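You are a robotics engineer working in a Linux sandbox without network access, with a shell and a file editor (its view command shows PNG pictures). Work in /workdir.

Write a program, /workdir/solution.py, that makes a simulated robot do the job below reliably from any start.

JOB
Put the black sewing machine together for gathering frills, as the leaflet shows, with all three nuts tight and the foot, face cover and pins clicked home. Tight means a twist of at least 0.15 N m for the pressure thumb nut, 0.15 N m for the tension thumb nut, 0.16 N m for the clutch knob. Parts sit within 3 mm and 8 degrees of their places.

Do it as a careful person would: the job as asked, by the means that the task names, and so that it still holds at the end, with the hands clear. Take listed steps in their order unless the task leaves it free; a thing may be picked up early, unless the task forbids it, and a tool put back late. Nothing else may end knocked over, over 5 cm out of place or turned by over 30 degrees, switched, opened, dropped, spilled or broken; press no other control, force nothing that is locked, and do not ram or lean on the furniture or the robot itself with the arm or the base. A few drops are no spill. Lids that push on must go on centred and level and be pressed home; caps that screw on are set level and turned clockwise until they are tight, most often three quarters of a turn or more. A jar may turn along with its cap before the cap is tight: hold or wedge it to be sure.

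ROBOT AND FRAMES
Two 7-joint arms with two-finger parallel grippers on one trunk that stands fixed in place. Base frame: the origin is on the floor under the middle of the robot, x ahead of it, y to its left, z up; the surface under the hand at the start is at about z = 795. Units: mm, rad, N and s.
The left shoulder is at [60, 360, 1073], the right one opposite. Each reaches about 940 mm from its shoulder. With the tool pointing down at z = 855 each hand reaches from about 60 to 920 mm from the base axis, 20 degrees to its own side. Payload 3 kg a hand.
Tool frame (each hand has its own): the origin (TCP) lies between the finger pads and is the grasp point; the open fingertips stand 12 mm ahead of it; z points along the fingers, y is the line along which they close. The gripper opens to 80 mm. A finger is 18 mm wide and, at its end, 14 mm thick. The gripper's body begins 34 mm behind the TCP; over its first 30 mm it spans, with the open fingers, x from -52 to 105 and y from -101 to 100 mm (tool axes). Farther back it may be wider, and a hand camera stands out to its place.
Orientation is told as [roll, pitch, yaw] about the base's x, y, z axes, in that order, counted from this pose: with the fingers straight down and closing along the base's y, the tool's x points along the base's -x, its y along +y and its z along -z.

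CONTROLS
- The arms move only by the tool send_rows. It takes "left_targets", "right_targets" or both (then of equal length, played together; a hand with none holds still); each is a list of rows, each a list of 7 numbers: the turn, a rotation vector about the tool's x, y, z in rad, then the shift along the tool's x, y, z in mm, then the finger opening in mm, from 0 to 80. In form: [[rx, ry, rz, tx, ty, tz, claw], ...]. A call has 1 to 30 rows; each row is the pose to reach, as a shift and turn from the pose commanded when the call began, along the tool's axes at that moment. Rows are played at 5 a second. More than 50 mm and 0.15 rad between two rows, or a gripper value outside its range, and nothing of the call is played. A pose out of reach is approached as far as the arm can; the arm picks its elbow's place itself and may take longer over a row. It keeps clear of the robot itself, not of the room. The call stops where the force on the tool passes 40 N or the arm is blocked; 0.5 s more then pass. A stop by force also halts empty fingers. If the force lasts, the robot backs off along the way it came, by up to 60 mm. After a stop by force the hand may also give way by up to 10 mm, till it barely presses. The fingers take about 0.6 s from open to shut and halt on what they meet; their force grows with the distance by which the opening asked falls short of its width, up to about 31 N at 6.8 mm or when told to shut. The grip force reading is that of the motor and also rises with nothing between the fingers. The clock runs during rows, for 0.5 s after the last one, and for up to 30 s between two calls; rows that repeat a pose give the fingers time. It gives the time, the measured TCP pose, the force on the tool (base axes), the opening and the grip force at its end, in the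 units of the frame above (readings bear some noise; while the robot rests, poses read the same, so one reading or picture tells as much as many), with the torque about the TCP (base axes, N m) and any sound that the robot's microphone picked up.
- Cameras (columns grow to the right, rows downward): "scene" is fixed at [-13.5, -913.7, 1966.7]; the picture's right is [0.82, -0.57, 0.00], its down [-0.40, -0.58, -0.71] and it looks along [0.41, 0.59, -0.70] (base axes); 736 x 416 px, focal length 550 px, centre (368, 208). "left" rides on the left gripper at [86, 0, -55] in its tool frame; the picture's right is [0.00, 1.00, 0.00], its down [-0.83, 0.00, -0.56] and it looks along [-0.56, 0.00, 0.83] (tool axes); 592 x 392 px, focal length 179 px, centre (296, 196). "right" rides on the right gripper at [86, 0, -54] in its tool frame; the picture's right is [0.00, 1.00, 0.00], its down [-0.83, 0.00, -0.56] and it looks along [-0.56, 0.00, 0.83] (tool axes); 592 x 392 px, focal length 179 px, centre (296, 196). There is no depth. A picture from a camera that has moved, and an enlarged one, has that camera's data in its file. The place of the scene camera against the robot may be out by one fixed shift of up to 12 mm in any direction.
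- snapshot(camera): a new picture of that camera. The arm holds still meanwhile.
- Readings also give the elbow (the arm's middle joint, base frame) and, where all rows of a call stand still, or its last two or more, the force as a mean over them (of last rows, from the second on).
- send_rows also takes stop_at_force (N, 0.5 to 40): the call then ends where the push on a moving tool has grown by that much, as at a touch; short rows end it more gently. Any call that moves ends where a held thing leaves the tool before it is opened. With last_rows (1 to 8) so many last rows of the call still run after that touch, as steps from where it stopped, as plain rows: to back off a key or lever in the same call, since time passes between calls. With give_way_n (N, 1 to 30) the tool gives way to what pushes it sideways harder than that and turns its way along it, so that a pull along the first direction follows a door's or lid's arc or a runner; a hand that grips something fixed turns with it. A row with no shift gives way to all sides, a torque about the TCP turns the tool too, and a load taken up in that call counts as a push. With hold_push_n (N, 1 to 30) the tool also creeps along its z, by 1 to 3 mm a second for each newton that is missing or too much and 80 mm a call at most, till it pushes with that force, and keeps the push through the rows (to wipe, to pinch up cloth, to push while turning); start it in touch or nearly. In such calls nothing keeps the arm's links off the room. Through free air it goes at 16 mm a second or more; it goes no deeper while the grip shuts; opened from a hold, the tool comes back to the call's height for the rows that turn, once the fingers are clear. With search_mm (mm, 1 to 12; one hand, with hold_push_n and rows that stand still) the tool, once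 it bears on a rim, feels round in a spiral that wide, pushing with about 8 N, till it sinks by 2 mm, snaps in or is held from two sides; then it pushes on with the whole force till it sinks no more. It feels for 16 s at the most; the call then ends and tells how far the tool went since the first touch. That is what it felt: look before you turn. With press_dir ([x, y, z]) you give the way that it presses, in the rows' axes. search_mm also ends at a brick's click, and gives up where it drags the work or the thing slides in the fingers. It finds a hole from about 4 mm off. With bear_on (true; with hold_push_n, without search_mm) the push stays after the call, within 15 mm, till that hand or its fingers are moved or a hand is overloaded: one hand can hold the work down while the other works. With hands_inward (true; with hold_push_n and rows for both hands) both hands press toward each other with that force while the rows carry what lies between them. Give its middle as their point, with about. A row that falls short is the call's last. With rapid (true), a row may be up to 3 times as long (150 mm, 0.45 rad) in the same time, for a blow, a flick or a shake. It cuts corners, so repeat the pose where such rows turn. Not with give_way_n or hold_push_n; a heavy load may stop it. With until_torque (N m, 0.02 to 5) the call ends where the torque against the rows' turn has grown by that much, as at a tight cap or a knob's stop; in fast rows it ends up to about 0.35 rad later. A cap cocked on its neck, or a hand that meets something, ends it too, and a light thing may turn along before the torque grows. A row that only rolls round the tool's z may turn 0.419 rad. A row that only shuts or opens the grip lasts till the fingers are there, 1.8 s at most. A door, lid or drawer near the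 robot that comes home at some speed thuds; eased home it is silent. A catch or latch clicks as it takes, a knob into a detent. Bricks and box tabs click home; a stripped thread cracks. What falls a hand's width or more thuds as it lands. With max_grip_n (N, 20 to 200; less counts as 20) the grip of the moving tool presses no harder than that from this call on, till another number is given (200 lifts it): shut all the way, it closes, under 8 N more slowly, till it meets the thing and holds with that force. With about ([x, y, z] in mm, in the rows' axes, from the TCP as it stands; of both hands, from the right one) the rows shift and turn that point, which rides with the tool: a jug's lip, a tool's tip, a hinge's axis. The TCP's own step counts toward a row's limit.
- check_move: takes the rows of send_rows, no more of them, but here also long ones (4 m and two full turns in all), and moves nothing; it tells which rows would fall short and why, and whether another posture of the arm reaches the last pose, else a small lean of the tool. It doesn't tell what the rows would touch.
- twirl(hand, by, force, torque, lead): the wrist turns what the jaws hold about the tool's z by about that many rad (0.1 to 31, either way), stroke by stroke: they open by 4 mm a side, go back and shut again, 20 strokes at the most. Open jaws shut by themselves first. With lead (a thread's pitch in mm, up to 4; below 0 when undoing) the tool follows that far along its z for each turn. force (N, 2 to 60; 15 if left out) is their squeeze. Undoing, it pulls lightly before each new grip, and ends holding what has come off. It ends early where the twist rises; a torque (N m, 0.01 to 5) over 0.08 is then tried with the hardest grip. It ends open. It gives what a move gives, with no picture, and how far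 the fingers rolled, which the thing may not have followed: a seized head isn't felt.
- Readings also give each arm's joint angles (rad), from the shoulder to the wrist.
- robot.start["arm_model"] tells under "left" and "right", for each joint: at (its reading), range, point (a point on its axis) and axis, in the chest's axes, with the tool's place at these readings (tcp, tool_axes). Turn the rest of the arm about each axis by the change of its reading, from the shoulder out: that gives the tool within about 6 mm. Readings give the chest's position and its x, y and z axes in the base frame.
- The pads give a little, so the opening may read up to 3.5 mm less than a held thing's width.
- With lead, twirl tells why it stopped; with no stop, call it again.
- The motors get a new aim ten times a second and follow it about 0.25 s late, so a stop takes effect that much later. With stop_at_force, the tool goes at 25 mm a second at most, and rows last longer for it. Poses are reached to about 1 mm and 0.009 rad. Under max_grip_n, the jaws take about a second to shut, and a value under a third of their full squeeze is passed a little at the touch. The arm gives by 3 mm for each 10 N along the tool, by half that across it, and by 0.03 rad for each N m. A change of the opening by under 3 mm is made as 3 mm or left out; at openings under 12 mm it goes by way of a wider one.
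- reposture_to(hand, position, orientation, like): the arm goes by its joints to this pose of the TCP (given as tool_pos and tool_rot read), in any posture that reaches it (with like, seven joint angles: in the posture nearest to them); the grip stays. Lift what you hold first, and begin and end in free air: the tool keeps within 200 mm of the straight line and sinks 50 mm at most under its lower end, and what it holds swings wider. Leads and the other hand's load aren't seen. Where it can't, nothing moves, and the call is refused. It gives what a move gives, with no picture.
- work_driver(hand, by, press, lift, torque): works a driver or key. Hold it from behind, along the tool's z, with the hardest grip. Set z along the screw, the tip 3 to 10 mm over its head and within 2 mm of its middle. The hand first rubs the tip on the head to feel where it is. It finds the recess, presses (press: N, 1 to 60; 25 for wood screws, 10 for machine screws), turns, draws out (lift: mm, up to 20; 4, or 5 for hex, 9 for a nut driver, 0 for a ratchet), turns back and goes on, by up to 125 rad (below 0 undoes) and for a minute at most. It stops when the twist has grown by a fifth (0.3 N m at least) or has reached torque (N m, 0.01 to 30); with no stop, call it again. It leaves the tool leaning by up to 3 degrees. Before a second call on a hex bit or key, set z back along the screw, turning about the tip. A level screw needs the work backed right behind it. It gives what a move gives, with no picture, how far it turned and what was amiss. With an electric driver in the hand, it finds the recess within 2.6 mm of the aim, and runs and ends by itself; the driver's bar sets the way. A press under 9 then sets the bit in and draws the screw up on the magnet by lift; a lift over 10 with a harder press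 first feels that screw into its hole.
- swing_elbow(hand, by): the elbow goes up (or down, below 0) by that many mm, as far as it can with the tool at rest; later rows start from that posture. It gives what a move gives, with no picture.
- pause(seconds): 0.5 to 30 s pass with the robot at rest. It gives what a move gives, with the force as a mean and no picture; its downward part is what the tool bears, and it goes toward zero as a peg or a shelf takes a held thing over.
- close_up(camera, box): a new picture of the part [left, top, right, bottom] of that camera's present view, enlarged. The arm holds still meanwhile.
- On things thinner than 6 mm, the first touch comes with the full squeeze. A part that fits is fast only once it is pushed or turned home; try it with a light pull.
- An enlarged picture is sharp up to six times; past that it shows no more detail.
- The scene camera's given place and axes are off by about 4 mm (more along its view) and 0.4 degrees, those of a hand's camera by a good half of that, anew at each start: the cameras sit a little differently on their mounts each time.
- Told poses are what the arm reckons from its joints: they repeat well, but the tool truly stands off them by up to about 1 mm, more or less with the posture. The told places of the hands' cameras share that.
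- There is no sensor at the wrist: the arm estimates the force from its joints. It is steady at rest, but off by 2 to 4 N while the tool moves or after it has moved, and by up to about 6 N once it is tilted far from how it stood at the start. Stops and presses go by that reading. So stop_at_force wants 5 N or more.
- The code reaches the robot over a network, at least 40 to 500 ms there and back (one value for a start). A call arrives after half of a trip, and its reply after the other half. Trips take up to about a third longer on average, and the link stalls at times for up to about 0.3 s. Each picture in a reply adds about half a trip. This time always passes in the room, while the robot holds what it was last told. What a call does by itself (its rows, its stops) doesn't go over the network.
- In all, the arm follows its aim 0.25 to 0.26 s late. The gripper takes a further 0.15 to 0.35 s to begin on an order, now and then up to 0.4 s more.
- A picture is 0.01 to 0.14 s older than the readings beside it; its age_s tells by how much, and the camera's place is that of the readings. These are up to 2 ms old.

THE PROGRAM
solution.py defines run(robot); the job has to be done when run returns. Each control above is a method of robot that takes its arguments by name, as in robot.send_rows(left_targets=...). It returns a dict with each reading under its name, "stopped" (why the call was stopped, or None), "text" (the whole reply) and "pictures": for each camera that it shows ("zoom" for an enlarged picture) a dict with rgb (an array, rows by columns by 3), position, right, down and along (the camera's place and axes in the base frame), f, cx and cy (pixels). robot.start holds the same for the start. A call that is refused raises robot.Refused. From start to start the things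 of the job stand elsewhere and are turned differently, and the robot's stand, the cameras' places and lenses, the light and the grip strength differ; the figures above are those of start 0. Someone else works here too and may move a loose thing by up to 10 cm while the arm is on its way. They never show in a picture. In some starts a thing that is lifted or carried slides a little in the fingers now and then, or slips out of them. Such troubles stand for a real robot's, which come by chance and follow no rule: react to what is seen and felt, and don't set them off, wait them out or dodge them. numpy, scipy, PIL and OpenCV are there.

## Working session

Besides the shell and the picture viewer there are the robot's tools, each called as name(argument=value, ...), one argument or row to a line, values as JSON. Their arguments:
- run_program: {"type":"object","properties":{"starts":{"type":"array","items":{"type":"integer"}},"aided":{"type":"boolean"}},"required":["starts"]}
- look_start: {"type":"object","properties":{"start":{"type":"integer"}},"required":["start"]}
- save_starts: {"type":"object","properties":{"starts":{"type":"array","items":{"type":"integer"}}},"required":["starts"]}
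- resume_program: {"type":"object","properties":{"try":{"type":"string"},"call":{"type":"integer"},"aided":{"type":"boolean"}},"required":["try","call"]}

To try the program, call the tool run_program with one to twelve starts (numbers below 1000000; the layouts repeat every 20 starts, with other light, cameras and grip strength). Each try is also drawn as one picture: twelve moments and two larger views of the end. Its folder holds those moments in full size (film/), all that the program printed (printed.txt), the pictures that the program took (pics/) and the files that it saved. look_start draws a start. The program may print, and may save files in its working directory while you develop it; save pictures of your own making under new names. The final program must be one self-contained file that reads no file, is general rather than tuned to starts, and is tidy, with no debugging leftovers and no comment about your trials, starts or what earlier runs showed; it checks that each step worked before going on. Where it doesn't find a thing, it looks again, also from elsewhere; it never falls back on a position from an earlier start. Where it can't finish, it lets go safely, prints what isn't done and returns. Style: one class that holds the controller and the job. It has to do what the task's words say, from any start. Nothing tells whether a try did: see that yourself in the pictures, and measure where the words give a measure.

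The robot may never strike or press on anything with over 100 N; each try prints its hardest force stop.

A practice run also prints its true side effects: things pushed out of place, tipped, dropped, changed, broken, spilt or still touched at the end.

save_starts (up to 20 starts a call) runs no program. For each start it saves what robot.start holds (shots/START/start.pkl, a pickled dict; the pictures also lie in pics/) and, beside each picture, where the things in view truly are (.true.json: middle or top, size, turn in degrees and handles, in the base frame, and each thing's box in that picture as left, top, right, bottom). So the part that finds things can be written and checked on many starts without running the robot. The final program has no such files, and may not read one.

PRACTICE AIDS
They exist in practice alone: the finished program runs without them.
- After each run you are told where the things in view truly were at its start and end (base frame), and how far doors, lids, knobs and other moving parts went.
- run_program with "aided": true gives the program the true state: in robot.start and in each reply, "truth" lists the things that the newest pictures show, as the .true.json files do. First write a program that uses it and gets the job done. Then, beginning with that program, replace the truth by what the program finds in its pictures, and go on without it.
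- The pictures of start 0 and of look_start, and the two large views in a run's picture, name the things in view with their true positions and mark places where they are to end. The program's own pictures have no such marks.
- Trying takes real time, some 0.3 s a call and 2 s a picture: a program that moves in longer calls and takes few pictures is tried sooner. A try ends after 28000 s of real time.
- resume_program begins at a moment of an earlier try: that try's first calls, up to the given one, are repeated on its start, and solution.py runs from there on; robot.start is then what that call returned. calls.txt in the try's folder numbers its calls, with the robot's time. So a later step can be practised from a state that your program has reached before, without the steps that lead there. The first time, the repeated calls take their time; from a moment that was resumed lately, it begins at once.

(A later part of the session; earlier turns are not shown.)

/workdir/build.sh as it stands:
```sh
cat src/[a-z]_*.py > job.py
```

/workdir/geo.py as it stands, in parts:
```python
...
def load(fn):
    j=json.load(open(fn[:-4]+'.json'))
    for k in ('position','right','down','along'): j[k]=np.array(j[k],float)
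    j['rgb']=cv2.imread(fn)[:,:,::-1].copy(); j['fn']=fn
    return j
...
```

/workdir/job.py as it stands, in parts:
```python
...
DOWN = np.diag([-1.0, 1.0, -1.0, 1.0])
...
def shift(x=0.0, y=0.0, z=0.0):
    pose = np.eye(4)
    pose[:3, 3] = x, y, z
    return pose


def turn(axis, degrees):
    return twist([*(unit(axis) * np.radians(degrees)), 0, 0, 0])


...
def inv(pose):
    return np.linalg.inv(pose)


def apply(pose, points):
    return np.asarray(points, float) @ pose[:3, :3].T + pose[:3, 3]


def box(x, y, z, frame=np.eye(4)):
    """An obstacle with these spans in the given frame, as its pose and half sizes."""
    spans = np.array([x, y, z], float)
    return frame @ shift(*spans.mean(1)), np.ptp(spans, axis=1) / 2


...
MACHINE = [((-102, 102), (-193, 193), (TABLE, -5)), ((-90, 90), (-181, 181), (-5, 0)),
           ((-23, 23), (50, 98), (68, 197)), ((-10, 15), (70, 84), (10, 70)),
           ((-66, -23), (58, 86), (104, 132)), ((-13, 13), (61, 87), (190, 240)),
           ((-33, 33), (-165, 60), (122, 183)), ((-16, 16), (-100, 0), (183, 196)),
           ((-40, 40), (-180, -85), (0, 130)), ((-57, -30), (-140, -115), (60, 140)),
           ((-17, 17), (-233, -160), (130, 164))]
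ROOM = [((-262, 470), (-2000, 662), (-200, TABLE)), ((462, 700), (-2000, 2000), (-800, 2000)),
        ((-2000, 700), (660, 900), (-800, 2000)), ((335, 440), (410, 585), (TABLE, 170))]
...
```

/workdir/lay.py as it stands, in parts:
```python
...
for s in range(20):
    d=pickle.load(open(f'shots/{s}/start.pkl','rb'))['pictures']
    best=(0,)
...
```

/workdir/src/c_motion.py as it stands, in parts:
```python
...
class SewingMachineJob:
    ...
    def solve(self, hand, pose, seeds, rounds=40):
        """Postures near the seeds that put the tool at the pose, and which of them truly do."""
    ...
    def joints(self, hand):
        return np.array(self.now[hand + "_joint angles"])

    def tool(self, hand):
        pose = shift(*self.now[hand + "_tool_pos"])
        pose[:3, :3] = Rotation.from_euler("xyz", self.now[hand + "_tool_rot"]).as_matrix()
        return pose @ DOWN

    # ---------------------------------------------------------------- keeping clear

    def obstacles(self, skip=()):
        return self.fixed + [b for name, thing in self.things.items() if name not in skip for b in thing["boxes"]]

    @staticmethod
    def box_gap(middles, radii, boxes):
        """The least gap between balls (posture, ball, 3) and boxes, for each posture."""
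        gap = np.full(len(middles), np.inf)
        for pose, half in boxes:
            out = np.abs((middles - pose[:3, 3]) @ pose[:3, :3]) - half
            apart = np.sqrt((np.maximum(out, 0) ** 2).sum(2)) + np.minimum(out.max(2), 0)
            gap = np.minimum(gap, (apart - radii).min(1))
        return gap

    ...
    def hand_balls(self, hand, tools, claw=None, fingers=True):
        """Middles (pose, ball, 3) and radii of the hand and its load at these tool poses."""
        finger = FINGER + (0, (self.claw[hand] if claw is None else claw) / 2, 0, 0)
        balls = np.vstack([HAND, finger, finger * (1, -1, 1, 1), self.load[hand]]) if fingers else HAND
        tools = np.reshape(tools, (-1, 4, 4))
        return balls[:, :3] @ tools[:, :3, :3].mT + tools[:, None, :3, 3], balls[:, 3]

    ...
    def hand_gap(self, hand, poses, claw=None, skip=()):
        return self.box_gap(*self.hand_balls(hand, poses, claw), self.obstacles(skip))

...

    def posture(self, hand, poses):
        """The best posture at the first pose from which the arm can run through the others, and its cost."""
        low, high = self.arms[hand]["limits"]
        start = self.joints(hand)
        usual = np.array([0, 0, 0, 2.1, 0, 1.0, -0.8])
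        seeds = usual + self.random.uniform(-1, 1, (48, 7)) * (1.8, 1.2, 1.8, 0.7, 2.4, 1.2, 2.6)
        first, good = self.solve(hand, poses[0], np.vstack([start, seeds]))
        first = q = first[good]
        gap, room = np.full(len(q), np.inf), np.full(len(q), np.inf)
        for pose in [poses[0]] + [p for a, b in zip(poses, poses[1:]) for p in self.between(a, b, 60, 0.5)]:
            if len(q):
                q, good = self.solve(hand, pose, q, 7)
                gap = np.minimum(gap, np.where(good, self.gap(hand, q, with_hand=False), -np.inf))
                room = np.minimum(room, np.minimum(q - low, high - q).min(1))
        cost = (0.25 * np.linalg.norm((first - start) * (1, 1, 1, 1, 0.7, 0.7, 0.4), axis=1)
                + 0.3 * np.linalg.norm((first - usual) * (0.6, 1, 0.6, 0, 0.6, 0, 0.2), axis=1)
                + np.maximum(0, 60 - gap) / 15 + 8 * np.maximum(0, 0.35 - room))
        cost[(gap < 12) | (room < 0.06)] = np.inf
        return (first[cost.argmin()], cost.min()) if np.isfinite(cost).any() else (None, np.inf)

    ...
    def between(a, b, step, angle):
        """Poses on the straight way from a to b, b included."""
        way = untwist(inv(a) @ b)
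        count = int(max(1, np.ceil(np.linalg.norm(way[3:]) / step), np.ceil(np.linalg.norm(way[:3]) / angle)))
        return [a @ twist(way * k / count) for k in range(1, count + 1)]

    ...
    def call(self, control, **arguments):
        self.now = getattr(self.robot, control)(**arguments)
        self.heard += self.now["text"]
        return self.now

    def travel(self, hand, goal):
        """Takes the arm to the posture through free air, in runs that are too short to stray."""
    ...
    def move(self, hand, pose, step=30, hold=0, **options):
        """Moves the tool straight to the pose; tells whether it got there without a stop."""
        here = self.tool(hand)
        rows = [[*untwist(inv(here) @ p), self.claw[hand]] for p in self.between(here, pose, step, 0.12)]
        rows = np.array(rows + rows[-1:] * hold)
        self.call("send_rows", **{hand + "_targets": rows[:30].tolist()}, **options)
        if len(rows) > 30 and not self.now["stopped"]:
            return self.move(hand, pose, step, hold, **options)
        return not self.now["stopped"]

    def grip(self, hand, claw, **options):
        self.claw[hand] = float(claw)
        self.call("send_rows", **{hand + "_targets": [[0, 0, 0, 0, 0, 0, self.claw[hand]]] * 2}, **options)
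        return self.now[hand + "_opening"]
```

View /workdir/v/a.png

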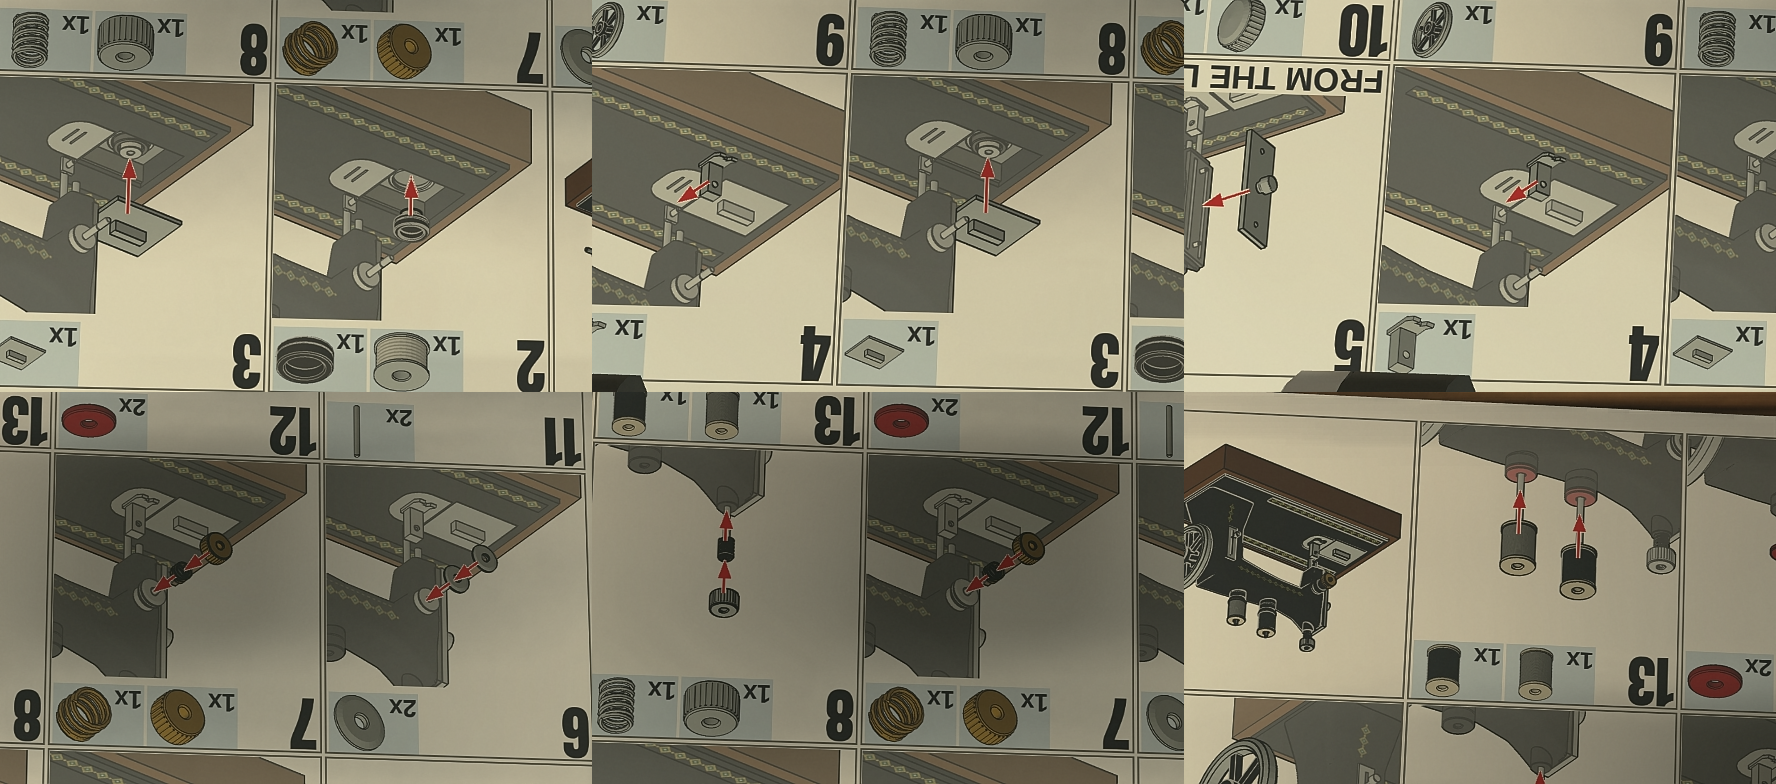

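View /workdir/v/b.png

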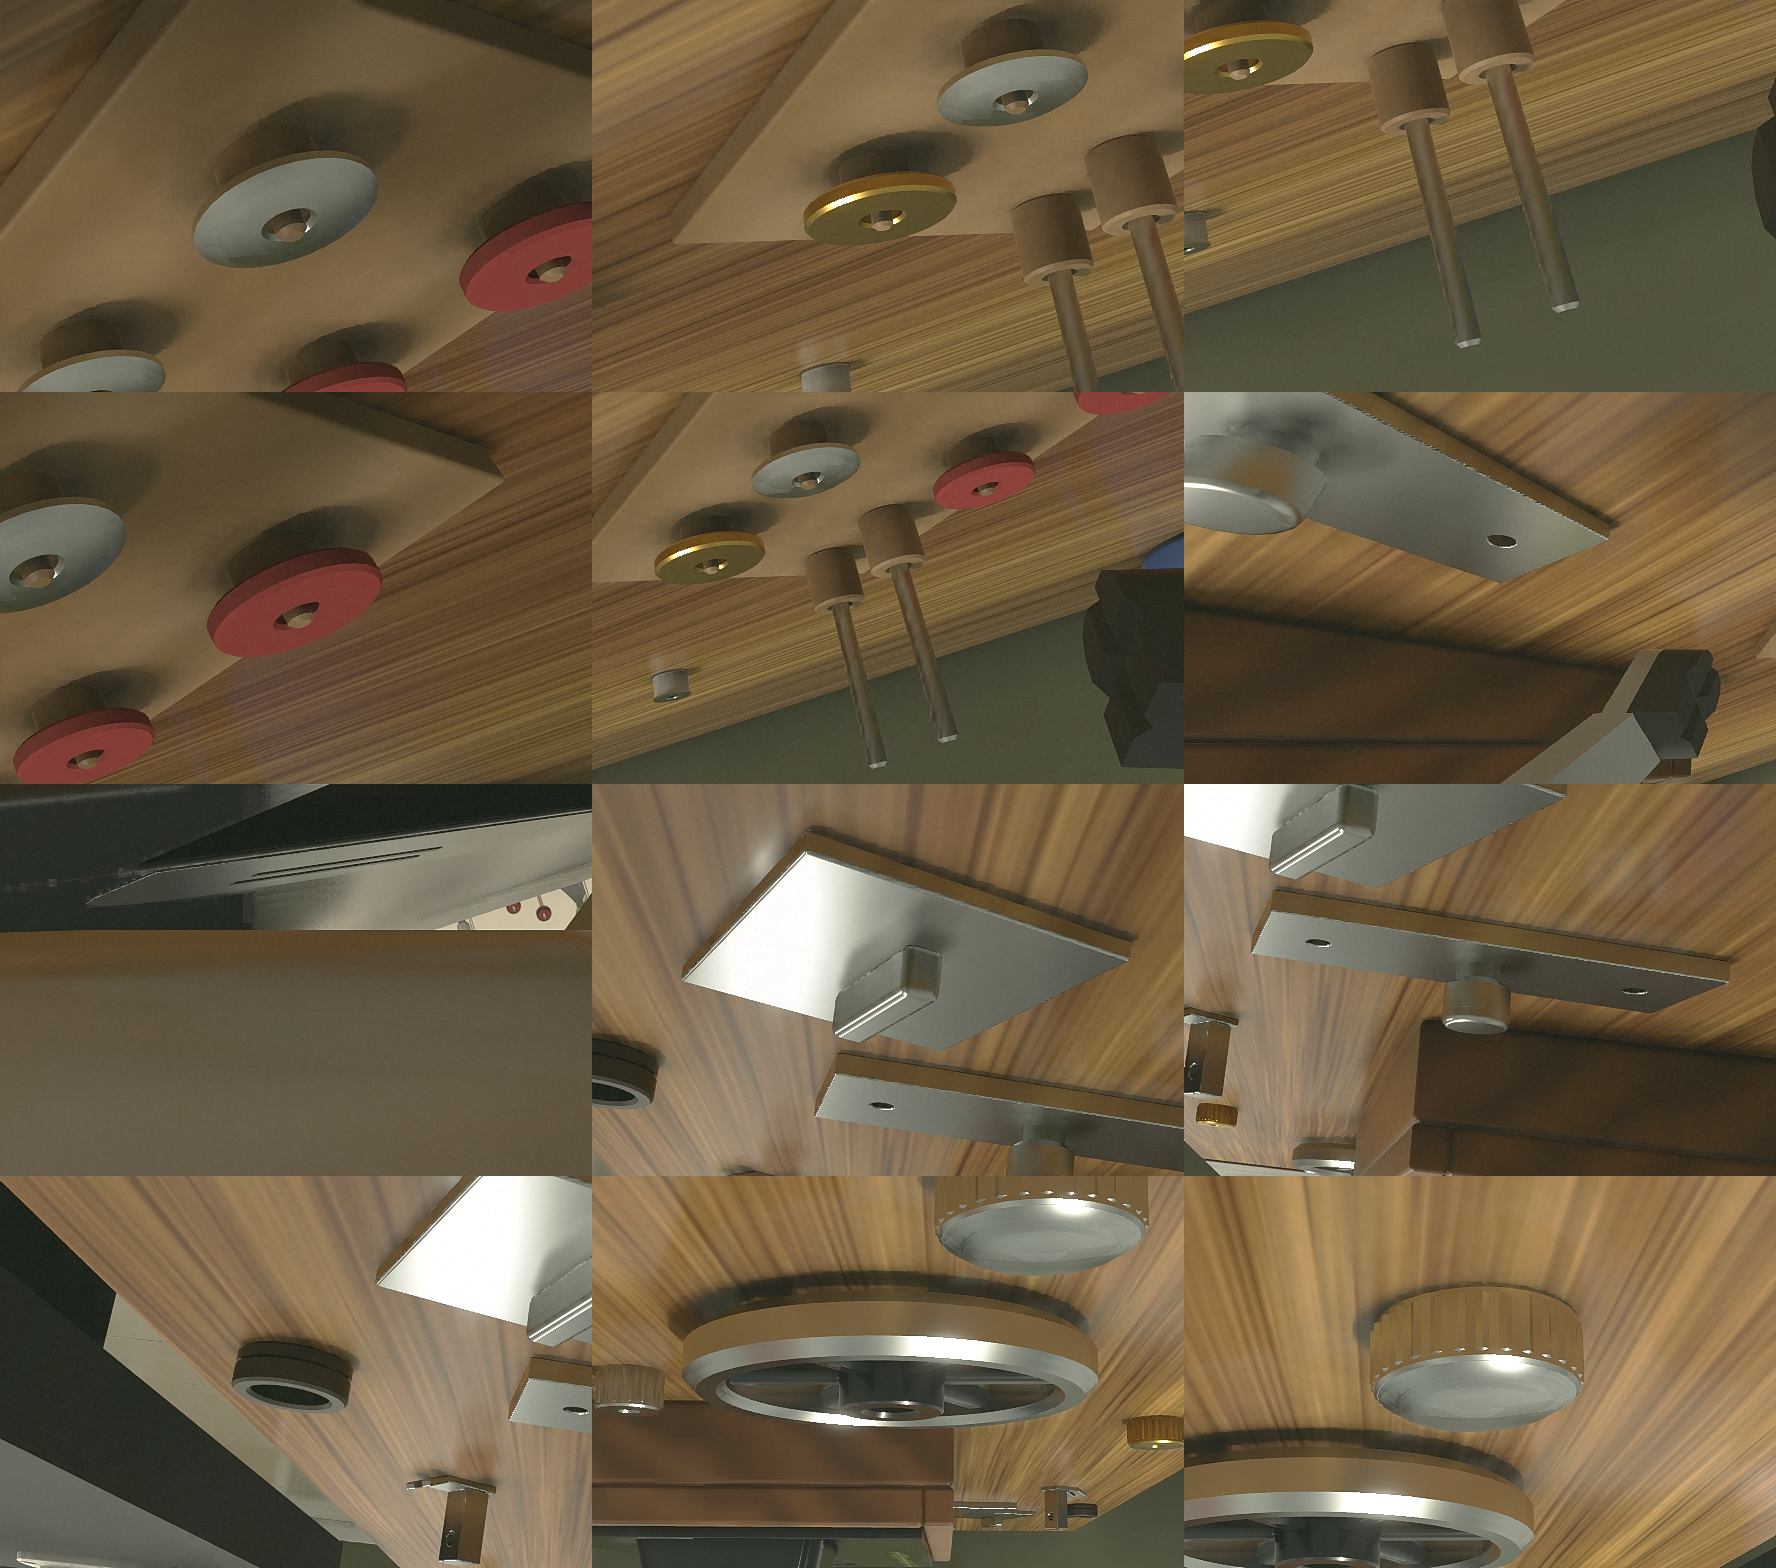

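```bash
cd /workdir && head -20 runs/006_start0/calls.txt; tail -3 runs/006_start0/calls.txt; head -30 runs/006_start0/printed.txt; python - <<'E'
import json,glob
import numpy as np
M=__import__('pickle').load(open('M.pkl','rb')); M[9]=(440,-29,0)
D={}
for s in range(20):
    seen={}
    for f in glob.glob(f'shots/{s}/pics/*.true.json'):
        for t in json.load(open(f))['things']:
            seen[(t['name'],tuple(t['centre']))]=t
    for (n,c),t in seen.items(): D.setdefault(n,[]).append((int(c[0]-M[s][0]),int(c[1]-M[s][1])))
for n,v in D.items(): print(n,len(v),v)
E
```

```text
1 2.2 s reposture_to
2 2.5 s close_up
3 2.9 s close_up
4 3.3 s close_up
5 3.7 s close_up
6 4.0 s close_up
7 4.5 s close_up
8 6.6 s reposture_to
9 8.7 s reposture_to
10 12.2 s reposture_to
11 12.5 s close_up
12 12.9 s close_up
13 13.3 s close_up
14 13.7 s close_up
15 14.1 s close_up
16 16.1 s reposture_to
17 17.3 s close_up
18 17.7 s close_up
19 18.1 s close_up
20 18.5 s snapshot
35 45.7 s close_up
36 46.0 s close_up
37 48.7 s reposture_to
plan [ 0.36 -0.03 -0.3   2.26 -0.05  0.57  0.09] 0.0
 right t 2.2 p [639.5, -330.1, 1059.6] [0.0, -0.349, -0.002] F [0.6, -0.9, 1.0] M [0.18, 0.18, 0.11] o 80.2 0.1 q [0.272, -0.035, -0.218, 2.257, -0.049, 0.571, 0.091]  
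plan [ 0.32 -0.67 -0.12  2.61 -0.08  1.19  0.25] 0.0
 right t 6.6 p [400.0, -299.9, 1100.5] [0.004, -0.002, 0.002] F [-0.3, 0.3, -0.1] M [0.02, -0.1, -0.06] o 80.2 0.1 q [0.314, -0.67, -0.122, 2.615, -0.079, 1.192, 0.244]  
plan [-0.19 -0.17  0.05  2.62  0.01  0.7  -0.15] 0.0
 left t 8.7 p [480.3, 419.7, 950.1] [0.002, 0.0, -0.002] F [-0.5, 0.0, 0.7] M [-0.09, 0.16, -0.07] o 80.2 0.0 q [-0.173, -0.175, 0.031, 2.618, 0.007, 0.696, -0.148]  
plan [-0.96  0.48  0.56  2.84 -0.18 -0.58 -0.38] 126.6
 left t 12.2 p [527.6, 445.9, 818.0] [0.232, -0.377, -0.571] F [-0.7, -0.1, 0.8] M [0.0, -0.12, -0.05] o 80.2 0.1 q [-1.695, 1.047, 1.206, 2.498, -1.967, 0.646, 0.487] STOP stopped (left hand): the arm was blocked; the commanded pose is now the measured one
    >> the left forearm leant on something, up to 42 N
    >> hardest press of base, trunk or arm so far: 34 N
    >> stops so far: 1
    >> stopped (left hand): the arm was blocked; the commanded pose is now the measured one
plan [-1.94  0.9   1.75  2.52 -1.02  1.14  0.51] 0.0
 left t 16.1 p [527.2, 446.3, 818.5] [0.23, -0.373, -0.56] F [1.1, 0.1, -0.4] M [0.07, 0.12, -0.23] o 80.2 0.0 q [-1.677, 1.012, 1.197, 2.494, -1.957, 0.623, 0.51] STOP stopped (left hand): the arm was blocked; the commanded pose is now the measured one
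    >> the left forearm leant on something, up to 38 N
    >> hardest press of base, trunk or arm so far: 35 N
    >> stops so far: 2
    >> stopped (left hand): the arm was blocked; the commanded pose is now the measured one
refused it found no way there; nothing moved
plan [-2.35  1.11  1.35  3.04 -1.    0.66 -1.2 ] 16.2
 left t 16.1 p [527.2, 446.3, 818.5] [0.23, -0.373, -0.56] F [1.1, 0.1, -0.4] M [0.07, 0.12, -0.23] o 80.2 0.0 q [-1.677, 1.012, 1.197, 2.494, -1.957, 0.623, 0.51] STOP stopped (left hand): the arm was blocked; the commanded pose is now the measured one
    >> the left forearm leant on something, up to 38 N
    >> hardest press of base, trunk or arm so far: 35 N
    >> stops so far: 2
    >> stopped (left hand): the arm was blocked; the commanded pose is now the measured one
plan [-2.18  1.23  2.01  2.68 -1.03  1.45  0.55] 0.0
 left t 19.8 p [527.4, 447.7, 824.2] [0.22, -0.369, -0.53] F [0.3, -0.5, 0.2] M [-0.01, 0.17, -0.18] o 80.2 0.0 q [-1.707, 1.04, 1.232, 2.505, -1.929, 0.67, 0.499] STOP stopped (left hand): the arm was blocked; the commanded pose is now the measured one
    >> the left forearm leant on something, up to 11 N
    >> hardest press of base, trunk or arm so far: 35 N
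    >> stops so far: 3
bobbin case 20 [(-218, 298), (162, 287), (-150, 393), (1, 478), (-182, 205), (105, 473), (-62, 245), (-75, 332), (-201, 408), (-64, 293), (208, 283), (-207, 58), (-78, 395), (-145, 498), (-82, 237), (108, 240), (-82, 357), (-45, 248), (-136, 485), (246, 335)]
wound bobbin 20 [(267, 174), (43, 493), (-90, 504), (150, 87), (-146, 152), (-168, 479), (-227, 115), (205, 318), (-107, 504), (288, 100), (162, 128), (-54, 359), (18, 398), (-216, 390), (-38, 408), (-183, 245), (-180, 356), (-239, 158), (-220, 407), (-53, 353)]
bobbin cover plate 20 [(-142, 386), (-68, 272), (-171, 267), (-148, 305), (-58, 311), (214, 62), (-177, 445), (-174, 282), (-156, 318), (-204, 53), (-84, 471), (-155, 215), (-194, 275), (-83, 323), (-195, 248), (-157, 334), (-161, 220), (-191, 317), (-124, 317), (-187, 223)]
tension disc 40 [(33, 403), (62, 356), (31, 387), (31, 332), (86, 390), (116, 344), (119, 410), (104, 357), (151, 397), (125, 348), (29, 378), (45, 325), (154, 361), (137, 309), (32, 386), (24, 332), (136, 329), (151, 276), (85, 422), (74, 369), (12, 376), (20, 321), (96, 369), (91, 314), (113, 284), (134, 233), (122, 322), (140, 270), (39, 410), (41, 355), (-31, 435), (-36, 380), (83, 402), (60, 352), (119, 281), (138, 229), (-14, 381), (-12, 326), (20, 410), (27, 355)]
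short spring 20 [(36, -316), (-122, -251), (-102, -267), (-119, -245), (-120, 58), (-138, -406), (-149, -137), (-215, 149), (-191, -164), (-136, 139), (-167, -12), (-73, 269), (20, -244), (-217, -114), (-143, 47), (-151, -6), (-212, 156), (-201, 139), (-115, -70), (-158, 110)]
spoked hand wheel 20 [(-80, -326), (-148, -364), (41, -511), (-125, -443), (3, -400), (-13, -330), (-46, -484), (-132, -393), (-117, -348), (-90, -476), (-156, -409), (-65, -402), (-163, -349), (-70, -409), (-139, -441), (-42, -421), (-113, -461), (-137, -409), (-111, -425), (-77, -360)]
clutch washer 20 [(91, 309), (31, 277), (146, 297), (88, 304), (99, 300), (61, 273), (121, 256), (16, 278), (165, 223), (62, 315), (27, 267), (85, 259), (154, 182), (158, 218), (43, 300), (-41, 325), (37, 302), (157, 177), (-10, 271), (34, 301)]
spool felt 40 [(84, 434), (113, 388), (91, 387), (91, 332), (137, 422), (167, 376), (177, 393), (161, 340), (204, 368), (178, 320), (86, 396), (102, 343), (211, 343), (195, 290), (91, 378), (83, 324), (194, 345), (209, 291), (144, 410), (132, 356), (72, 384), (79, 329), (156, 363), (151, 308), (169, 306), (189, 255), (179, 341), (197, 289), (99, 412), (101, 357), (29, 429), (24, 375), (137, 377), (114, 327), (176, 301), (194, 250), (46, 384), (48, 329), (79, 418), (86, 363)]
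cotton reel 40 [(94, -271), (244, -127), (-26, -263), (-21, -508), (-194, -145), (124, -254), (187, -25), (27, -421), (-71, -538), (51, -250), (-71, -558), (-171, -248), (113, -441), (-79, -292), (54, -263), (231, -74), (63, -315), (-7, -213), (-96, -275), (47, -290), (15, -357), (86, -293), (67, -417), (-4, -260), (-38, -223), (-11, -430), (71, -435), (97, -524), (177, -186), (59, -510), (104, -420), (128, -276), (45, -364), (-142, -237), (43, -431), (118, -295), (-181, -242), (65, -435), (198, -46), (-136, -151)]
gathering foot 20 [(-188, 155), (-197, 112), (-176, 198), (-178, 121), (-182, 66), (-177, 117), (-143, 194), (-169, 201), (-172, 214), (-179, 182), (-207, 59), (-149, 63), (-191, 75), (-141, 170), (-138, 107), (-141, 183), (-141, 97), (-207, 15), (-141, 79), (-208, 45)]
face cover 20 [(-96, 292), (-135, 400), (-66, 328), (-77, 478), (-61, 417), (-155, 332), (-42, 369), (-65, 511), (-60, 423), (-75, 519), (-155, 342), (-74, 443), (-79, 257), (11, 513), (-165, 364), (221, 153), (-65, 468), (-73, 415), (19, 498), (-159, 442)]
pressure thumb nut 20 [(25, -262), (-149, -7), (-240, 142), (-176, 230), (153, 117), (-42, 241), (-139, -54), (-143, 55), (76, -140), (-190, -30), (-187, -61), (-106, 352), (-27, -271), (-152, 87), (201, -9), (-207, -113), (-86, 275), (-155, 0), (-17, -265), (166, -239)]
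tension thumb nut 3 [(-199, -156), (-8, -254), (-200, -289)]
long spring 17 [(-139, 261), (-47, -270), (-193, -13), (-214, -90), (-153, 35), (-142, 79), (-157, 1), (-221, 238), (-131, -195), (-86, -278), (-214, -243), (154, -35), (139, -111), (-161, -45), (-132, 49), (188, 45), (-132, 331)]
```

```bash
cd /workdir && cat > harness.py <<'E'
"""Practice harness: logs calls, keeps checkpoints."""
import pickle, json, os, time, numpy as np
np.set_printoptions(precision=2,suppress=True,linewidth=190)
class Proxy:
    def __init__(s,robot,n=0,verbose=True):
        s._r=robot; s.n=n; s.start=robot.start; s.Refused=robot.Refused; s.job=None; s.verbose=verbose
    def __getattr__(s,name):
        f=getattr(s._r,name)
        def g(**kw):
            try: r=f(**kw)
            except s.Refused as e:
                print('   REFUSED',name,e); raise
            s.n+=1
            if s.verbose and 'left_tool_pos' in r and name not in('snapshot','close_up'):
                hs=[kw['hand']] if 'hand' in kw else [h for h in('left','right') if h+'_targets' in kw]
                for h in hs:
                    p=np.array(r[h+'_tool_pos'])
                    if s.job is not None and s.job.machine is not None: p=np.linalg.inv(s.job.machine)[:3]@np.r_[p,1]
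                    o={k:(np.round(v,2).tolist() if k!='hand' else v) for k,v in kw.items() if k not in('left_targets','right_targets','hand','position','orientation','like')}
                    dq=f" dq={np.abs(np.array(kw['like'])-r[h+'_joint angles']).max():.2f}" if 'like' in kw else ''
                    print(f"  #{s.n} {r['time']} {name[:6]} {h[0]} p={p.round(1).tolist()} F={r[h+'_ft_force']} M={r[h+'_moment']} o={r[h+'_opening']}/{r[h+'_gripper_force']}{dq}",o or '', ('q='+str(np.round(r[h+'_joint angles'],2).tolist())) if s.verbose>1 else '')
                for l in r['text'].split('\n'):
                    if l and not l.startswith(('time','left_','right_','chest','left joints','right joints','stops so far','hardest press')): print('      >>',l)
            return r
        return g
def checkpoint(J,tag):
    d={k:v for k,v in J.__dict__.items() if k not in('robot',)}
    d['now']={k:v for k,v in d['now'].items() if k!='pictures'}
    pickle.dump((J.robot.n,d),open(f'state_{tag}.pkl','wb')); print(f'== CHECKPOINT {tag} call {J.robot.n}')
def begin(cls,robot,verbose=True):
    if 'arm_model' in robot.start and robot.start['time']<0.01:
        P=Proxy(robot,0,verbose); J=cls(P); J.resumed=None
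    else:
        fn=open('/workdir/resume.txt').read().strip()
        n,d=pickle.load(open('/workdir/runs/'+fn,'rb'))
        J=cls.__new__(cls); J.__dict__.update(d); P=J.robot=Proxy(robot,n,verbose); J.resumed=fn.split('state_')[1][:-4]
        if 'left_tool_pos' in robot.start: J.now=robot.start
    P.job=J
    return J
E
python - <<'E'
import re
s=open('/workdir/src/c_motion.py').read()
old=s[s.index("    def posture(self"):s.index("    @staticmethod\n    def between")]
new='''    def posture(self, hand, poses, wide=False):
        """The best posture at the first pose from which the arm can run through the others, and its cost."""
        low, high = self.arms[hand]["limits"]
        start = self.joints(hand)
        usual = np.array([0, 0, 0, 2.1, 0, 1.0, -0.8])
        seeds = usual + self.random.uniform(-1, 1, (32, 7)) * (1.8, 1.2, 1.8, 0.7, 2.4, 1.2, 2.6)
        if wide:
            seeds = np.vstack([seeds, self.random.uniform(low, high, (300, 7))])
        first, good = self.solve(hand, poses[0], np.vstack([start, seeds]))
        first = q = first[good]
        gap, room = np.full(len(q), np.inf), np.full(len(q), np.inf)
        for pose in [poses[0]] + [p for a, b in zip(poses, poses[1:]) for p in self.between(a, b, 60, 0.5)]:
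            if len(q):
                q, good = self.solve(hand, pose, q, 7)
                gap = np.minimum(gap, np.where(good, self.gap(hand, q, with_hand=False), -np.inf))
                room = np.minimum(room, np.minimum(q - low, high - q).min(1))
        cost = (0.25 * np.linalg.norm((first - start) * (1, 1, 1, 1, 0.7, 0.7, 0.4), axis=1)
                + 0.3 * np.linalg.norm((first - usual) * (0.6, 1, 0.6, 0, 0.6, 0, 0.2), axis=1)
                + np.maximum(0, 60 - gap) / 15 + 8 * np.maximum(0, 0.35 - room))
        cost[(gap < 12) | (room < 0.06)] = np.inf
        return (first[cost.argmin()], cost.min()) if np.isfinite(cost).any() else (None, np.inf)

    def choose(self, hand, ways, claw=None, skip=(), need=2.0):
        """Of several ways (lists of tool poses) the best one that is clear, as cost, way and first posture."""
        gaps = np.array([self.hand_gap(hand, [p for a, b in zip(way, way[1:]) for p in self.between(a, b, 15, 0.3)]
                                       + way[:1], claw, skip).min() for way in ways])
        best = np.inf, None, None
        for wide in (False, True):
            for k in np.argsort(-gaps):
                tight = max(0, 20 - gaps[k]) / 6
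                if gaps[k] >= need and tight + 1.2 < best[0]:
                    q, cost = self.posture(hand, ways[k], wide)
                    if cost + tight < best[0]:
                        best = cost + tight, ways[k], q
            if best[0] < 6:
                break
        return best

'''
s=s.replace(old,new)
open('/workdir/src/c_motion.py','w').write(s)
E
sh build.sh
cat > mech.py <<'E'
from job import *
from harness import *
T0=dict(case=(321,368,740,0),bobbin=(806,244,740,0),plate=(397,456,740,64),foot=(351,225,740,-128),face=(443,362,740,-9),
  disc1=(601,426,756,0),disc2=(572,473,756,0),short=(575,-246,740,0),tnut=(340,-86,740,0),long=(678,174,740,0),pnut=(564,-192,740,0),
  wheel=(459,-256,740,0),washer=(630,379,756,0),knob=(418,-389,740,0),felt1=(652,458,756,0),felt2=(623,504,756,0),reel1=(633,-201,740,0),reel2=(783,-57,740,0),
  pin1=(672,420,757,0),pin2=(691,391,757,0))
SZ=dict(case=(15.3,15.3,11),bobbin=(10,10,12),plate=(33.5,31.5,14),foot=(16,16,32),face=(61,22,23),disc1=(13,13,4),disc2=(13,13,4),short=(8,8,12),tnut=(13,13,13),long=(6.5,6.5,19),
  pnut=(12,12,16),wheel=(65,65,27),washer=(15.5,15.5,4),knob=(22,22,17),felt1=(14,14,4),felt2=(14,14,4),reel1=(15.5,15.5,42),reel2=(15.5,15.5,42),pin1=(5,5,60),pin2=(5,5,60))
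PARK=np.array([0,-0.9,0,2.2,0,1.8,0])
class Mech(SewingMachineJob):
    def setup(s):
        s.machine=shift(539.65,70.3,800.3); s.fixed+=[box(*b,s.machine) for b in MACHINE+ROOM]
        s.fixed.append(box((0,150),(-213,213),(0,270),shift(705,-348,740)@turn(Z,-3)))
        s.fixed.append(box((-95,95),(-60,60),(0,8),shift(630,440,740)@turn(Z,-58)))
        for n,(x,y,z,a) in T0.items(): s.put(n,shift(x,y,z)@turn(Z,a))
    def put(s,n,pose):
        a,b,h=SZ[n]; s.things[n]=dict(pose=pose,boxes=[box((-a,a),(-b,b),(0,h),pose)])
    def grasp(s,tip,tilt=0): return shift(0,0,tip)@turn(Y,-tilt)@DOWN@shift(0,0,-12)
    def park(s,h): s.travel(h,PARK)
    def zoom(s,h,X,size):
        c=s.tool(h)@CAM; d=apply(inv(c),X); u,v=296+179.4*d[0]/d[2],196+179.4*d[1]/d[2]
        hh=min(196,max(32.7,179.4*size/2/d[2])); w=hh*592/392
        u=np.clip(u,w,592-w); v=np.clip(v,hh,392-hh)
        print('   pic',s.robot.n+1)
        return s.robot.close_up(camera=h,box=[float(u-w),float(v-hh),float(u+w),float(v+hh)])['pictures']['zoom']
    def inhand(s,h,size=60,z=10): s.zoom(h,apply(s.tool(h),(0,0,z)),size)
    def pick(s,h,n,G,width,angles=range(0,360,30),up=80,force=None):
        P=s.things[n]['pose']
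        ways=[[shift(z=up)@P@turn(Z,a)@G,P@turn(Z,a)@G] for a in angles]
        claw=min(80,width+14)
        c,way,q=s.choose(h,ways,claw,skip=[n],need=0.5); print('PICK',n,c,q)
        s.grip(h,claw); s.travel(h,q); s.move(h,shift(z=12)@way[1]); s.move(h,way[1],step=4,stop_at_force=8)
        s.grip(h,0,**({'max_grip_n':force} if force else {})); s.held=inv(way[1])@P
        a,b,hh=SZ[n]; r=min(a,b); 
        s.load[h]=np.array([[*apply(s.held,(x,0,hh/2)),max(r,hh/2)] for x in (-(a-r),0,a-r)]); del s.things[n]
        s.move(h,shift(z=10)@way[1],step=5); s.move(h,way[0]); s.inhand(h)
    def bring(s,h,seat,G,angles,back):
        S=s.machine@seat
        ways=[[S@shift(z=back)@turn(Z,a)@G,S@turn(Z,a)@G] for a in angles]
        l=s.load[h]; s.load[h]=np.zeros((0,4))
        c,way,q=s.choose(h,ways,need=-100); s.load[h]=l; print('BRING',c,q)
        s.travel(h,q); s.axis=S[:3,2]; s.home=way[1]; s.away=way[0]
    def at(s,d): return shift(*(s.axis*d))@s.home
    def down(s,h,d,step=1.5,force=6): 
        ok=s.move(h,s.at(d),step=step,stop_at_force=force); print('   depth',s.depth(h)); return ok
    def depth(s,h): return round(float((s.tool(h)[:3,3]-s.home[:3,3])@s.axis),2)
    def release(s,h,by=5):
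        s.grip(h,min(80,s.now[h+'_opening']+by)); s.load[h]=np.zeros((0,4))
        s.move(h,shift(*(s.axis*10))@s.tool(h),step=5); s.move(h,s.away)
    def still(s,h,n=3,**o): 
        s.call('send_rows',**{h+'_targets':[[0,0,0,0,0,0,s.claw[h]]]*n},**o); print('   depth',s.depth(h))
CAM=shift(86,0,-55); CAM[:3,:3]=np.array([[0,1,0],[-.827,0,-.562],[-.562,0,.827]]).T
FRONT=turn(Y,-90); LEFT=turn(X,-90)@turn(Z,90); RIGHT=turn(X,90)@turn(Z,90)
E
cat > solution.py <<'E'
import sys; sys.path.insert(0,'/workdir')
from mech import *
def run(robot):
    J=begin(Mech,robot,2); J.setup(); h='left'
    J.park('right')
    G=J.grasp(7,20); J.pick(h,'case',G,30.5); J.bring(h,shift(0,138,-22),G,[-135],100)
    J.move(h,J.at(30)); J.zoom(h,apply(J.machine,(0,138,-10)),100); J.down(h,-3); J.release(h); J.zoom(h,apply(J.machine,(0,138,-15)),70)
    checkpoint(J,'case')
    G=J.grasp(8,15); J.pick(h,'bobbin',G,20); J.bring(h,shift(0,138,-20),G,[-100],100)
    J.move(h,J.at(30)); J.down(h,-3); J.release(h); J.zoom(h,apply(J.machine,(0,138,-15)),70)
    checkpoint(J,'bobbin')
    G=J.grasp(7.5,15); J.pick(h,'plate',G,7,angles=(0,180)); J.bring(h,shift(0,138,-3),G,[-90],100)
    J.move(h,J.at(12)); J.zoom(h,apply(J.machine,(0,138,0)),100); J.down(h,-3); J.release(h); J.zoom(h,apply(J.machine,(0,138,0)),100)
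    checkpoint(J,'plate')
E
```

```text
(no output)
```

run_program(
  starts=[0],
)

```text
start 0: the program crashed; ended at 20 s after 13 calls; force stops 0; side effects: sm case is still touched; picture: runs/007_start0/film.png
truly, at the start (base frame, mm): bobbin case middle [321.0, 368.0, 745.0], turned 137.0 degrees; wound bobbin middle [806.0, 244.0, 746.0], turned -155.0 degrees; bobbin cover plate middle [397.0, 456.0, 747.0], turned 64.0 degrees; tension disc middle [572.0, 473.0, 758.0], turned -58.0 degrees; tension disc middle [601.0, 426.0, 758.0], turned -58.0 degrees; short spring middle [575.0, -246.0, 746.0], turned 179.0 degrees; spoked hand wheel middle [459.0, -256.0, 754.0], turned -177.0 degrees; clutch washer middle [630.0, 379.0, 758.0], turned -58.0 degrees; spool felt middle [623.0, 504.0, 758.0], turned -58.0 degrees; cotton reel middle [633.0, -201.0, 761.0], turned -52.0 degrees; spool felt middle [652.0, 458.0, 758.0], turned -58.0 degrees; cotton reel middle [783.0, -57.0, 761.0], turned 154.0 degrees; gathering foot middle [351.0, 225.0, 756.0], turned -128.0 degrees; face cover middle [443.0, 362.0, 751.0], turned -9.0 degrees; pressure thumb nut middle [564.0, -192.0, 748.0], turned 31.0 degrees; tension thumb nut middle [340.0, -86.0, 746.0], turned -176.0 degrees
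truly, at the end (base frame, mm): bobbin case middle [321.0, 367.0, 826.0], turned 138.0 degrees; bobbin cover plate middle [397.0, 456.0, 747.0], turned 64.0 degrees; tension disc middle [572.0, 473.0, 758.0], turned -58.0 degrees; tension disc middle [601.0, 426.0, 758.0], turned -58.0 degrees; short spring middle [575.0, -246.0, 746.0], turned 179.0 degrees; spoked hand wheel middle [459.0, -256.0, 754.0], turned -177.0 degrees; clutch washer middle [630.0, 379.0, 758.0], turned -58.0 degrees; spool felt middle [623.0, 504.0, 758.0], turned -58.0 degrees; cotton reel middle [633.0, -201.0, 761.0], turned -52.0 degrees; spool felt middle [652.0, 458.0, 758.0], turned -58.0 degrees; cotton reel middle [783.0, -57.0, 761.0], turned 154.0 degrees; gathering foot middle [351.0, 225.0, 756.0], turned -128.0 degrees; face cover middle [443.0, 362.0, 751.0], turned -9.0 degrees; pressure thumb nut middle [564.0, -192.0, 748.0], turned 31.0 degrees; tension thumb nut middle [340.0, -86.0, 746.0], turned -176.0 degrees; clutch knob middle [422.0, -389.0, 749.0], turned -22.0 degrees
M=[-0.28, 0.04, -0.06] o=44.1/0.0 dq=0.12  q=[-0.86, 0.0, 0.39, 2.55, -1.64, 0.3, 0.47]
  #6 12.2 repost l p=[-221.0, 301.3, 37.6] F=[-1.0, 0.5, 1.4] M=[0.06, -0.05, 0.01] o=44.1/0.0 dq=0.11  q=[-1.29, 0.22, 0.71, 2.78, -2.37, -0.3, 0.76]
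  #7 13.6 send_r l p=[-220.8, 300.7, -29.7] F=[1.3, -0.2, 0.2] M=[0.11, 0.03, -0.08] o=44.1/0.1  q=[-1.29, 0.54, 0.63, 2.72, -2.43, -0.05, 0.66]
  #8 15.2 send_r l p=[-220.2, 301.6, -41.8] F=[1.1, -0.3, 1.1] M=[0.1, 0.09, -0.16] o=44.1/0.0 {'stop_at_force': 8} q=[-1.27, 0.59, 0.61, 2.7, -2.49, -0.02, 0.71]
  #9 16.7 send_r l p=[-220.2, 301.8, -42.3] F=[1.3, -0.1, 0.9] M=[0.1, 0.07, -0.16] o=29.6/31.3  q=[-1.27, 0.6, 0.61, 2.7, -2.49, -0.02, 0.71]
  #10 18.1 send_r l p=[-221.5, 301.3, -31.6] F=[1.7, 0.3, -0.7] M=[-0.03, 0.19, -0.21] o=29.6/30.5  q=[-1.29, 0.55, 0.64, 2.72, -2.48, -0.04, 0.72]
  #11 19.5 send_r l p=[-220.6, 301.4, 37.4] F=[0.5, -0.6, -0.5] M=[0.1, 0.06, -0.08] o=29.6/31.4  q=[-1.3, 0.22, 0.72, 2.78, -2.37, -0.3, 0.75]
   pic 12
BRING 6.720850957575131 [-0.36  0.28  0.59  2.24  0.19  0.87 -2.27]
   REFUSED reposture_to it found no way there; nothing moved
Traceback (most recent call last):
  File "solution.py", line 6, in run
    G=J.grasp(7,20); J.pick(h,'case',G,30.5); J.bring(h,shift(0,138,-22),G,[-135],100)
                                              ~~~~~~~^^^^^^^^^^^^^^^^^^^^^^^^^^^^^^^^^
  File "/workdir/mech.py", line 42, in bring
    s.travel(h,q); s.axis=S[:3,2]; s.home=way[1]; s.away=way[0]
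    ~~~~~~~~^^^^^
  File "/workdir/job.py", line 321, in travel
    self.call("reposture_to", hand=hand, position=pose[:3, 3].tolist(),
    ~~~~~~~~~^^^^^^^^^^^^^^^^^^^^^^^^^^^^^^^^^^^^^^^^^^^^^^^^^^^^^^^^^^
  File "/workdir/job.py", line 310, in call
    self.now = getattr(self.robot, control)(**arguments)
               ~~~~~~~~~~~~~~~~~~~~~~~~~~~~^^^^^^^^^^^^^
  File "/workdir/harness.py", line 10, in g
    try: r=f(**kw)
           ~^^^^^^
Refused: it found no way there; nothing moved
```

```bash
cd /workdir; head -20 runs/007_start0/printed.txt; python - <<'E'
from mech import *
import pickle
class F: pass
r=F(); r.start=pickle.load(open('shots/0/start.pkl','rb')); J=Mech(r); J.setup()
J.now['right_joint angles']=PARK
h='left'
for a in range(0,360,30):
  for t in (20,):
    P=J.things['case']['pose']@turn(Z,a)@J.grasp(7,t)
    print(a,t,J.posture(h,[shift(z=80)@P,P]),J.hand_gap(h,P,44,['case']))
for a in (-135,-120,-150,-45,-60,-30):
  for t in (20,10):
    P=J.machine@shift(0,138,-22)@turn(Z,a)@J.grasp(7,t)
    print('S',a,t,J.posture(h,[shift(z=100)@P,P]),J.box_gap(*J.hand_balls(h,P,fingers=False),J.obstacles()))
E
```

```text
  #1 1.8 repost r p=[-105.4, -289.7, 523.6] F=[0.2, 0.6, -0.9] M=[-0.02, 0.11, 0.02] o=80.2/0.1 dq=0.01  q=[0.3, -0.44, 0.05, 1.87, 0.01, 1.69, 0.35]
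  #2 4.2 repost r p=[-231.5, -430.2, 513.3] F=[0.2, 1.1, 0.7] M=[-0.04, 0.19, -0.02] o=80.2/0.0 dq=0.00  q=[0.0, -0.9, 0.0, 2.2, 0.0, 1.8, 0.0]
PICK case 4.216678224690137 [-1.34  0.24  0.78  2.76 -2.47 -0.29  0.86]
  #3 6.1 send_r l p=[-92.2, 413.7, 431.3] F=[-0.2, -0.3, -0.5] M=[-0.09, 0.06, -0.02] o=44.1/0.0  q=[-0.24, -0.48, -0.05, 2.14, -0.02, 1.48, -0.29]
  #4 8.2 repost l p=[-33.3, 555.1, 313.2] F=[-0.2, -0.7, -1.5] M=[-0.01, 0.16, 0.05] o=44.1/0.0 dq=0.03  q=[-0.58, -0.24, 0.2, 2.34, -0.84, 0.89, 0.1]
  #5 10.2 repost l p=[-34.5, 490.4, 128.7] F=[0.2, -0.3, 0.1] M=[-0.28, 0.04, -0.06] o=44.1/0.0 dq=0.12  q=[-0.86, 0.0, 0.39, 2.55, -1.64, 0.3, 0.47]
  #6 12.2 repost l p=[-221.0, 301.3, 37.6] F=[-1.0, 0.5, 1.4] M=[0.06, -0.05, 0.01] o=44.1/0.0 dq=0.11  q=[-1.29, 0.22, 0.71, 2.78, -2.37, -0.3, 0.76]
  #7 13.6 send_r l p=[-220.8, 300.7, -29.7] F=[1.3, -0.2, 0.2] M=[0.11, 0.03, -0.08] o=44.1/0.1  q=[-1.29, 0.54, 0.63, 2.72, -2.43, -0.05, 0.66]
  #8 15.2 send_r l p=[-220.2, 301.6, -41.8] F=[1.1, -0.3, 1.1] M=[0.1, 0.09, -0.16] o=44.1/0.0 {'stop_at_force': 8} q=[-1.27, 0.59, 0.61, 2.7, -2.49, -0.02, 0.71]
  #9 16.7 send_r l p=[-220.2, 301.8, -42.3] F=[1.3, -0.1, 0.9] M=[0.1, 0.07, -0.16] o=29.6/31.3  q=[-1.27, 0.6, 0.61, 2.7, -2.49, -0.02, 0.71]
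  #10 18.1 send_r l p=[-221.5, 301.3, -31.6] F=[1.7, 0.3, -0.7] M=[-0.03, 0.19, -0.21] o=29.6/30.5  q=[-1.29, 0.55, 0.64, 2.72, -2.48, -0.04, 0.72]
  #11 19.5 send_r l p=[-220.6, 301.4, 37.4] F=[0.5, -0.6, -0.5] M=[0.1, 0.06, -0.08] o=29.6/31.4  q=[-1.3, 0.22, 0.72, 2.78, -2.37, -0.3, 0.75]
   pic 12
BRING 6.720850957575131 [-0.36  0.28  0.59  2.24  0.19  0.87 -2.27]
   REFUSED reposture_to it found no way there; nothing moved
Traceback (most recent call last):
0 20 (array([-0.69, -0.15,  0.96,  2.93,  2.54,  0.05, -2.26]), np.float64(6.020040643566425)) [5.53]
30 20 (array([-1.22, -0.28,  1.7 ,  2.89,  2.52, -0.04, -1.49]), np.float64(5.509722417140727)) [5.53]
60 20 (array([ 1.63,  0.48, -1.55,  2.77, -2.46, -0.26, -2.63]), np.float64(2.2080878554124226)) [5.53]
90 20 (array([ 0.59,  0.26, -0.17,  2.63,  2.52, -0.48, -0.56]), np.float64(3.180711805682832)) [5.26]
120 20 (array([ 1.19, -0.41, -1.26,  2.94, -1.01,  0.85, -3.31]), np.float64(3.008448865251468)) [5.53]
150 20 (array([ 1.32, -0.58, -1.47,  2.86, -0.96,  1.  , -2.9 ]), np.float64(2.49898262801913)) [5.53]
180 20 (array([ 0.55, -0.14, -0.61,  2.91, -0.15,  0.7 , -3.06]), np.float64(2.434111177047193)) [4.51]
210 20 (array([-0.23, -0.13,  0.15,  2.93,  0.27,  0.68, -2.94]), np.float64(2.463118977691392)) [5.53]
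240 20 (array([ 0.99, -0.61, -1.51,  2.97, -0.7 ,  0.67, -1.86]), np.float64(3.186365354306449)) [5.53]
270 20 (None, inf) [5.53]
300 20 (array([ 1.8 , -0.24, -2.36,  2.76, -2.46, -0.29,  0.86]), np.float64(2.230913714634707)) [5.53]
330 20 (array([ 0.88, -0.2 , -0.77,  2.97,  2.15,  0.01, -2.58]), np.float64(5.243733051734583)) [5.53]
S -135 20 (array([-0.31,  0.27,  0.53,  2.24,  0.21,  0.87, -2.28]), np.float64(1.1608107717366132)) [11.5]
S -135 10 (array([ 0.09,  0.19,  0.18,  2.32,  0.18,  0.74, -2.23]), np.float64(3.1029643917271397)) [3.26]
S -120 20 (array([-0.36,  0.24,  0.57,  2.3 ,  0.29,  0.77, -2.11]), np.float64(0.619439515298008)) [10.6]
S -120 10 (array([ 0.1 ,  0.17,  0.17,  2.35,  0.22,  0.68, -2.01]), np.float64(2.6925119875133405)) [0.72]
S -150 20 (array([-0.4 ,  0.32,  0.64,  2.18,  0.06,  0.95, -2.41]), np.float64(1.8495054844305008)) [7.94]
S -150 10 (array([ 0.07,  0.2 ,  0.2 ,  2.29,  0.12,  0.78, -2.44]), np.float64(3.5983327528935045)) [-3.78]
S -45 20 (array([-0.17,  0.12,  0.51,  2.57,  0.55,  0.18, -0.99]), np.float64(1.151234683955497)) [11.5]
S -45 10 (array([ 0.09,  0.11,  0.21,  2.5 ,  0.15,  0.38, -0.63]), np.float64(3.0264512336814837)) [-3.]
S -60 20 (array([-0.15,  0.12,  0.46,  2.52,  0.64,  0.31, -1.34]), np.float64(0.6256875319004825)) [10.6]
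S -60 10 (array([ 0.04,  0.12,  0.25,  2.48,  0.22,  0.43, -0.95]), np.float64(2.643819639324399)) [0.72]
S -30 20 (array([ 0.12,  0.11,  0.23,  2.6 ,  0.39,  0.1 , -0.56]), np.float64(1.7273488752413493)) [0.23]
S -30 10 (array([ 0.07,  0.11,  0.23,  2.51,  0.04,  0.35, -0.26]), np.float64(3.5044396433111444)) [-13.22]
```

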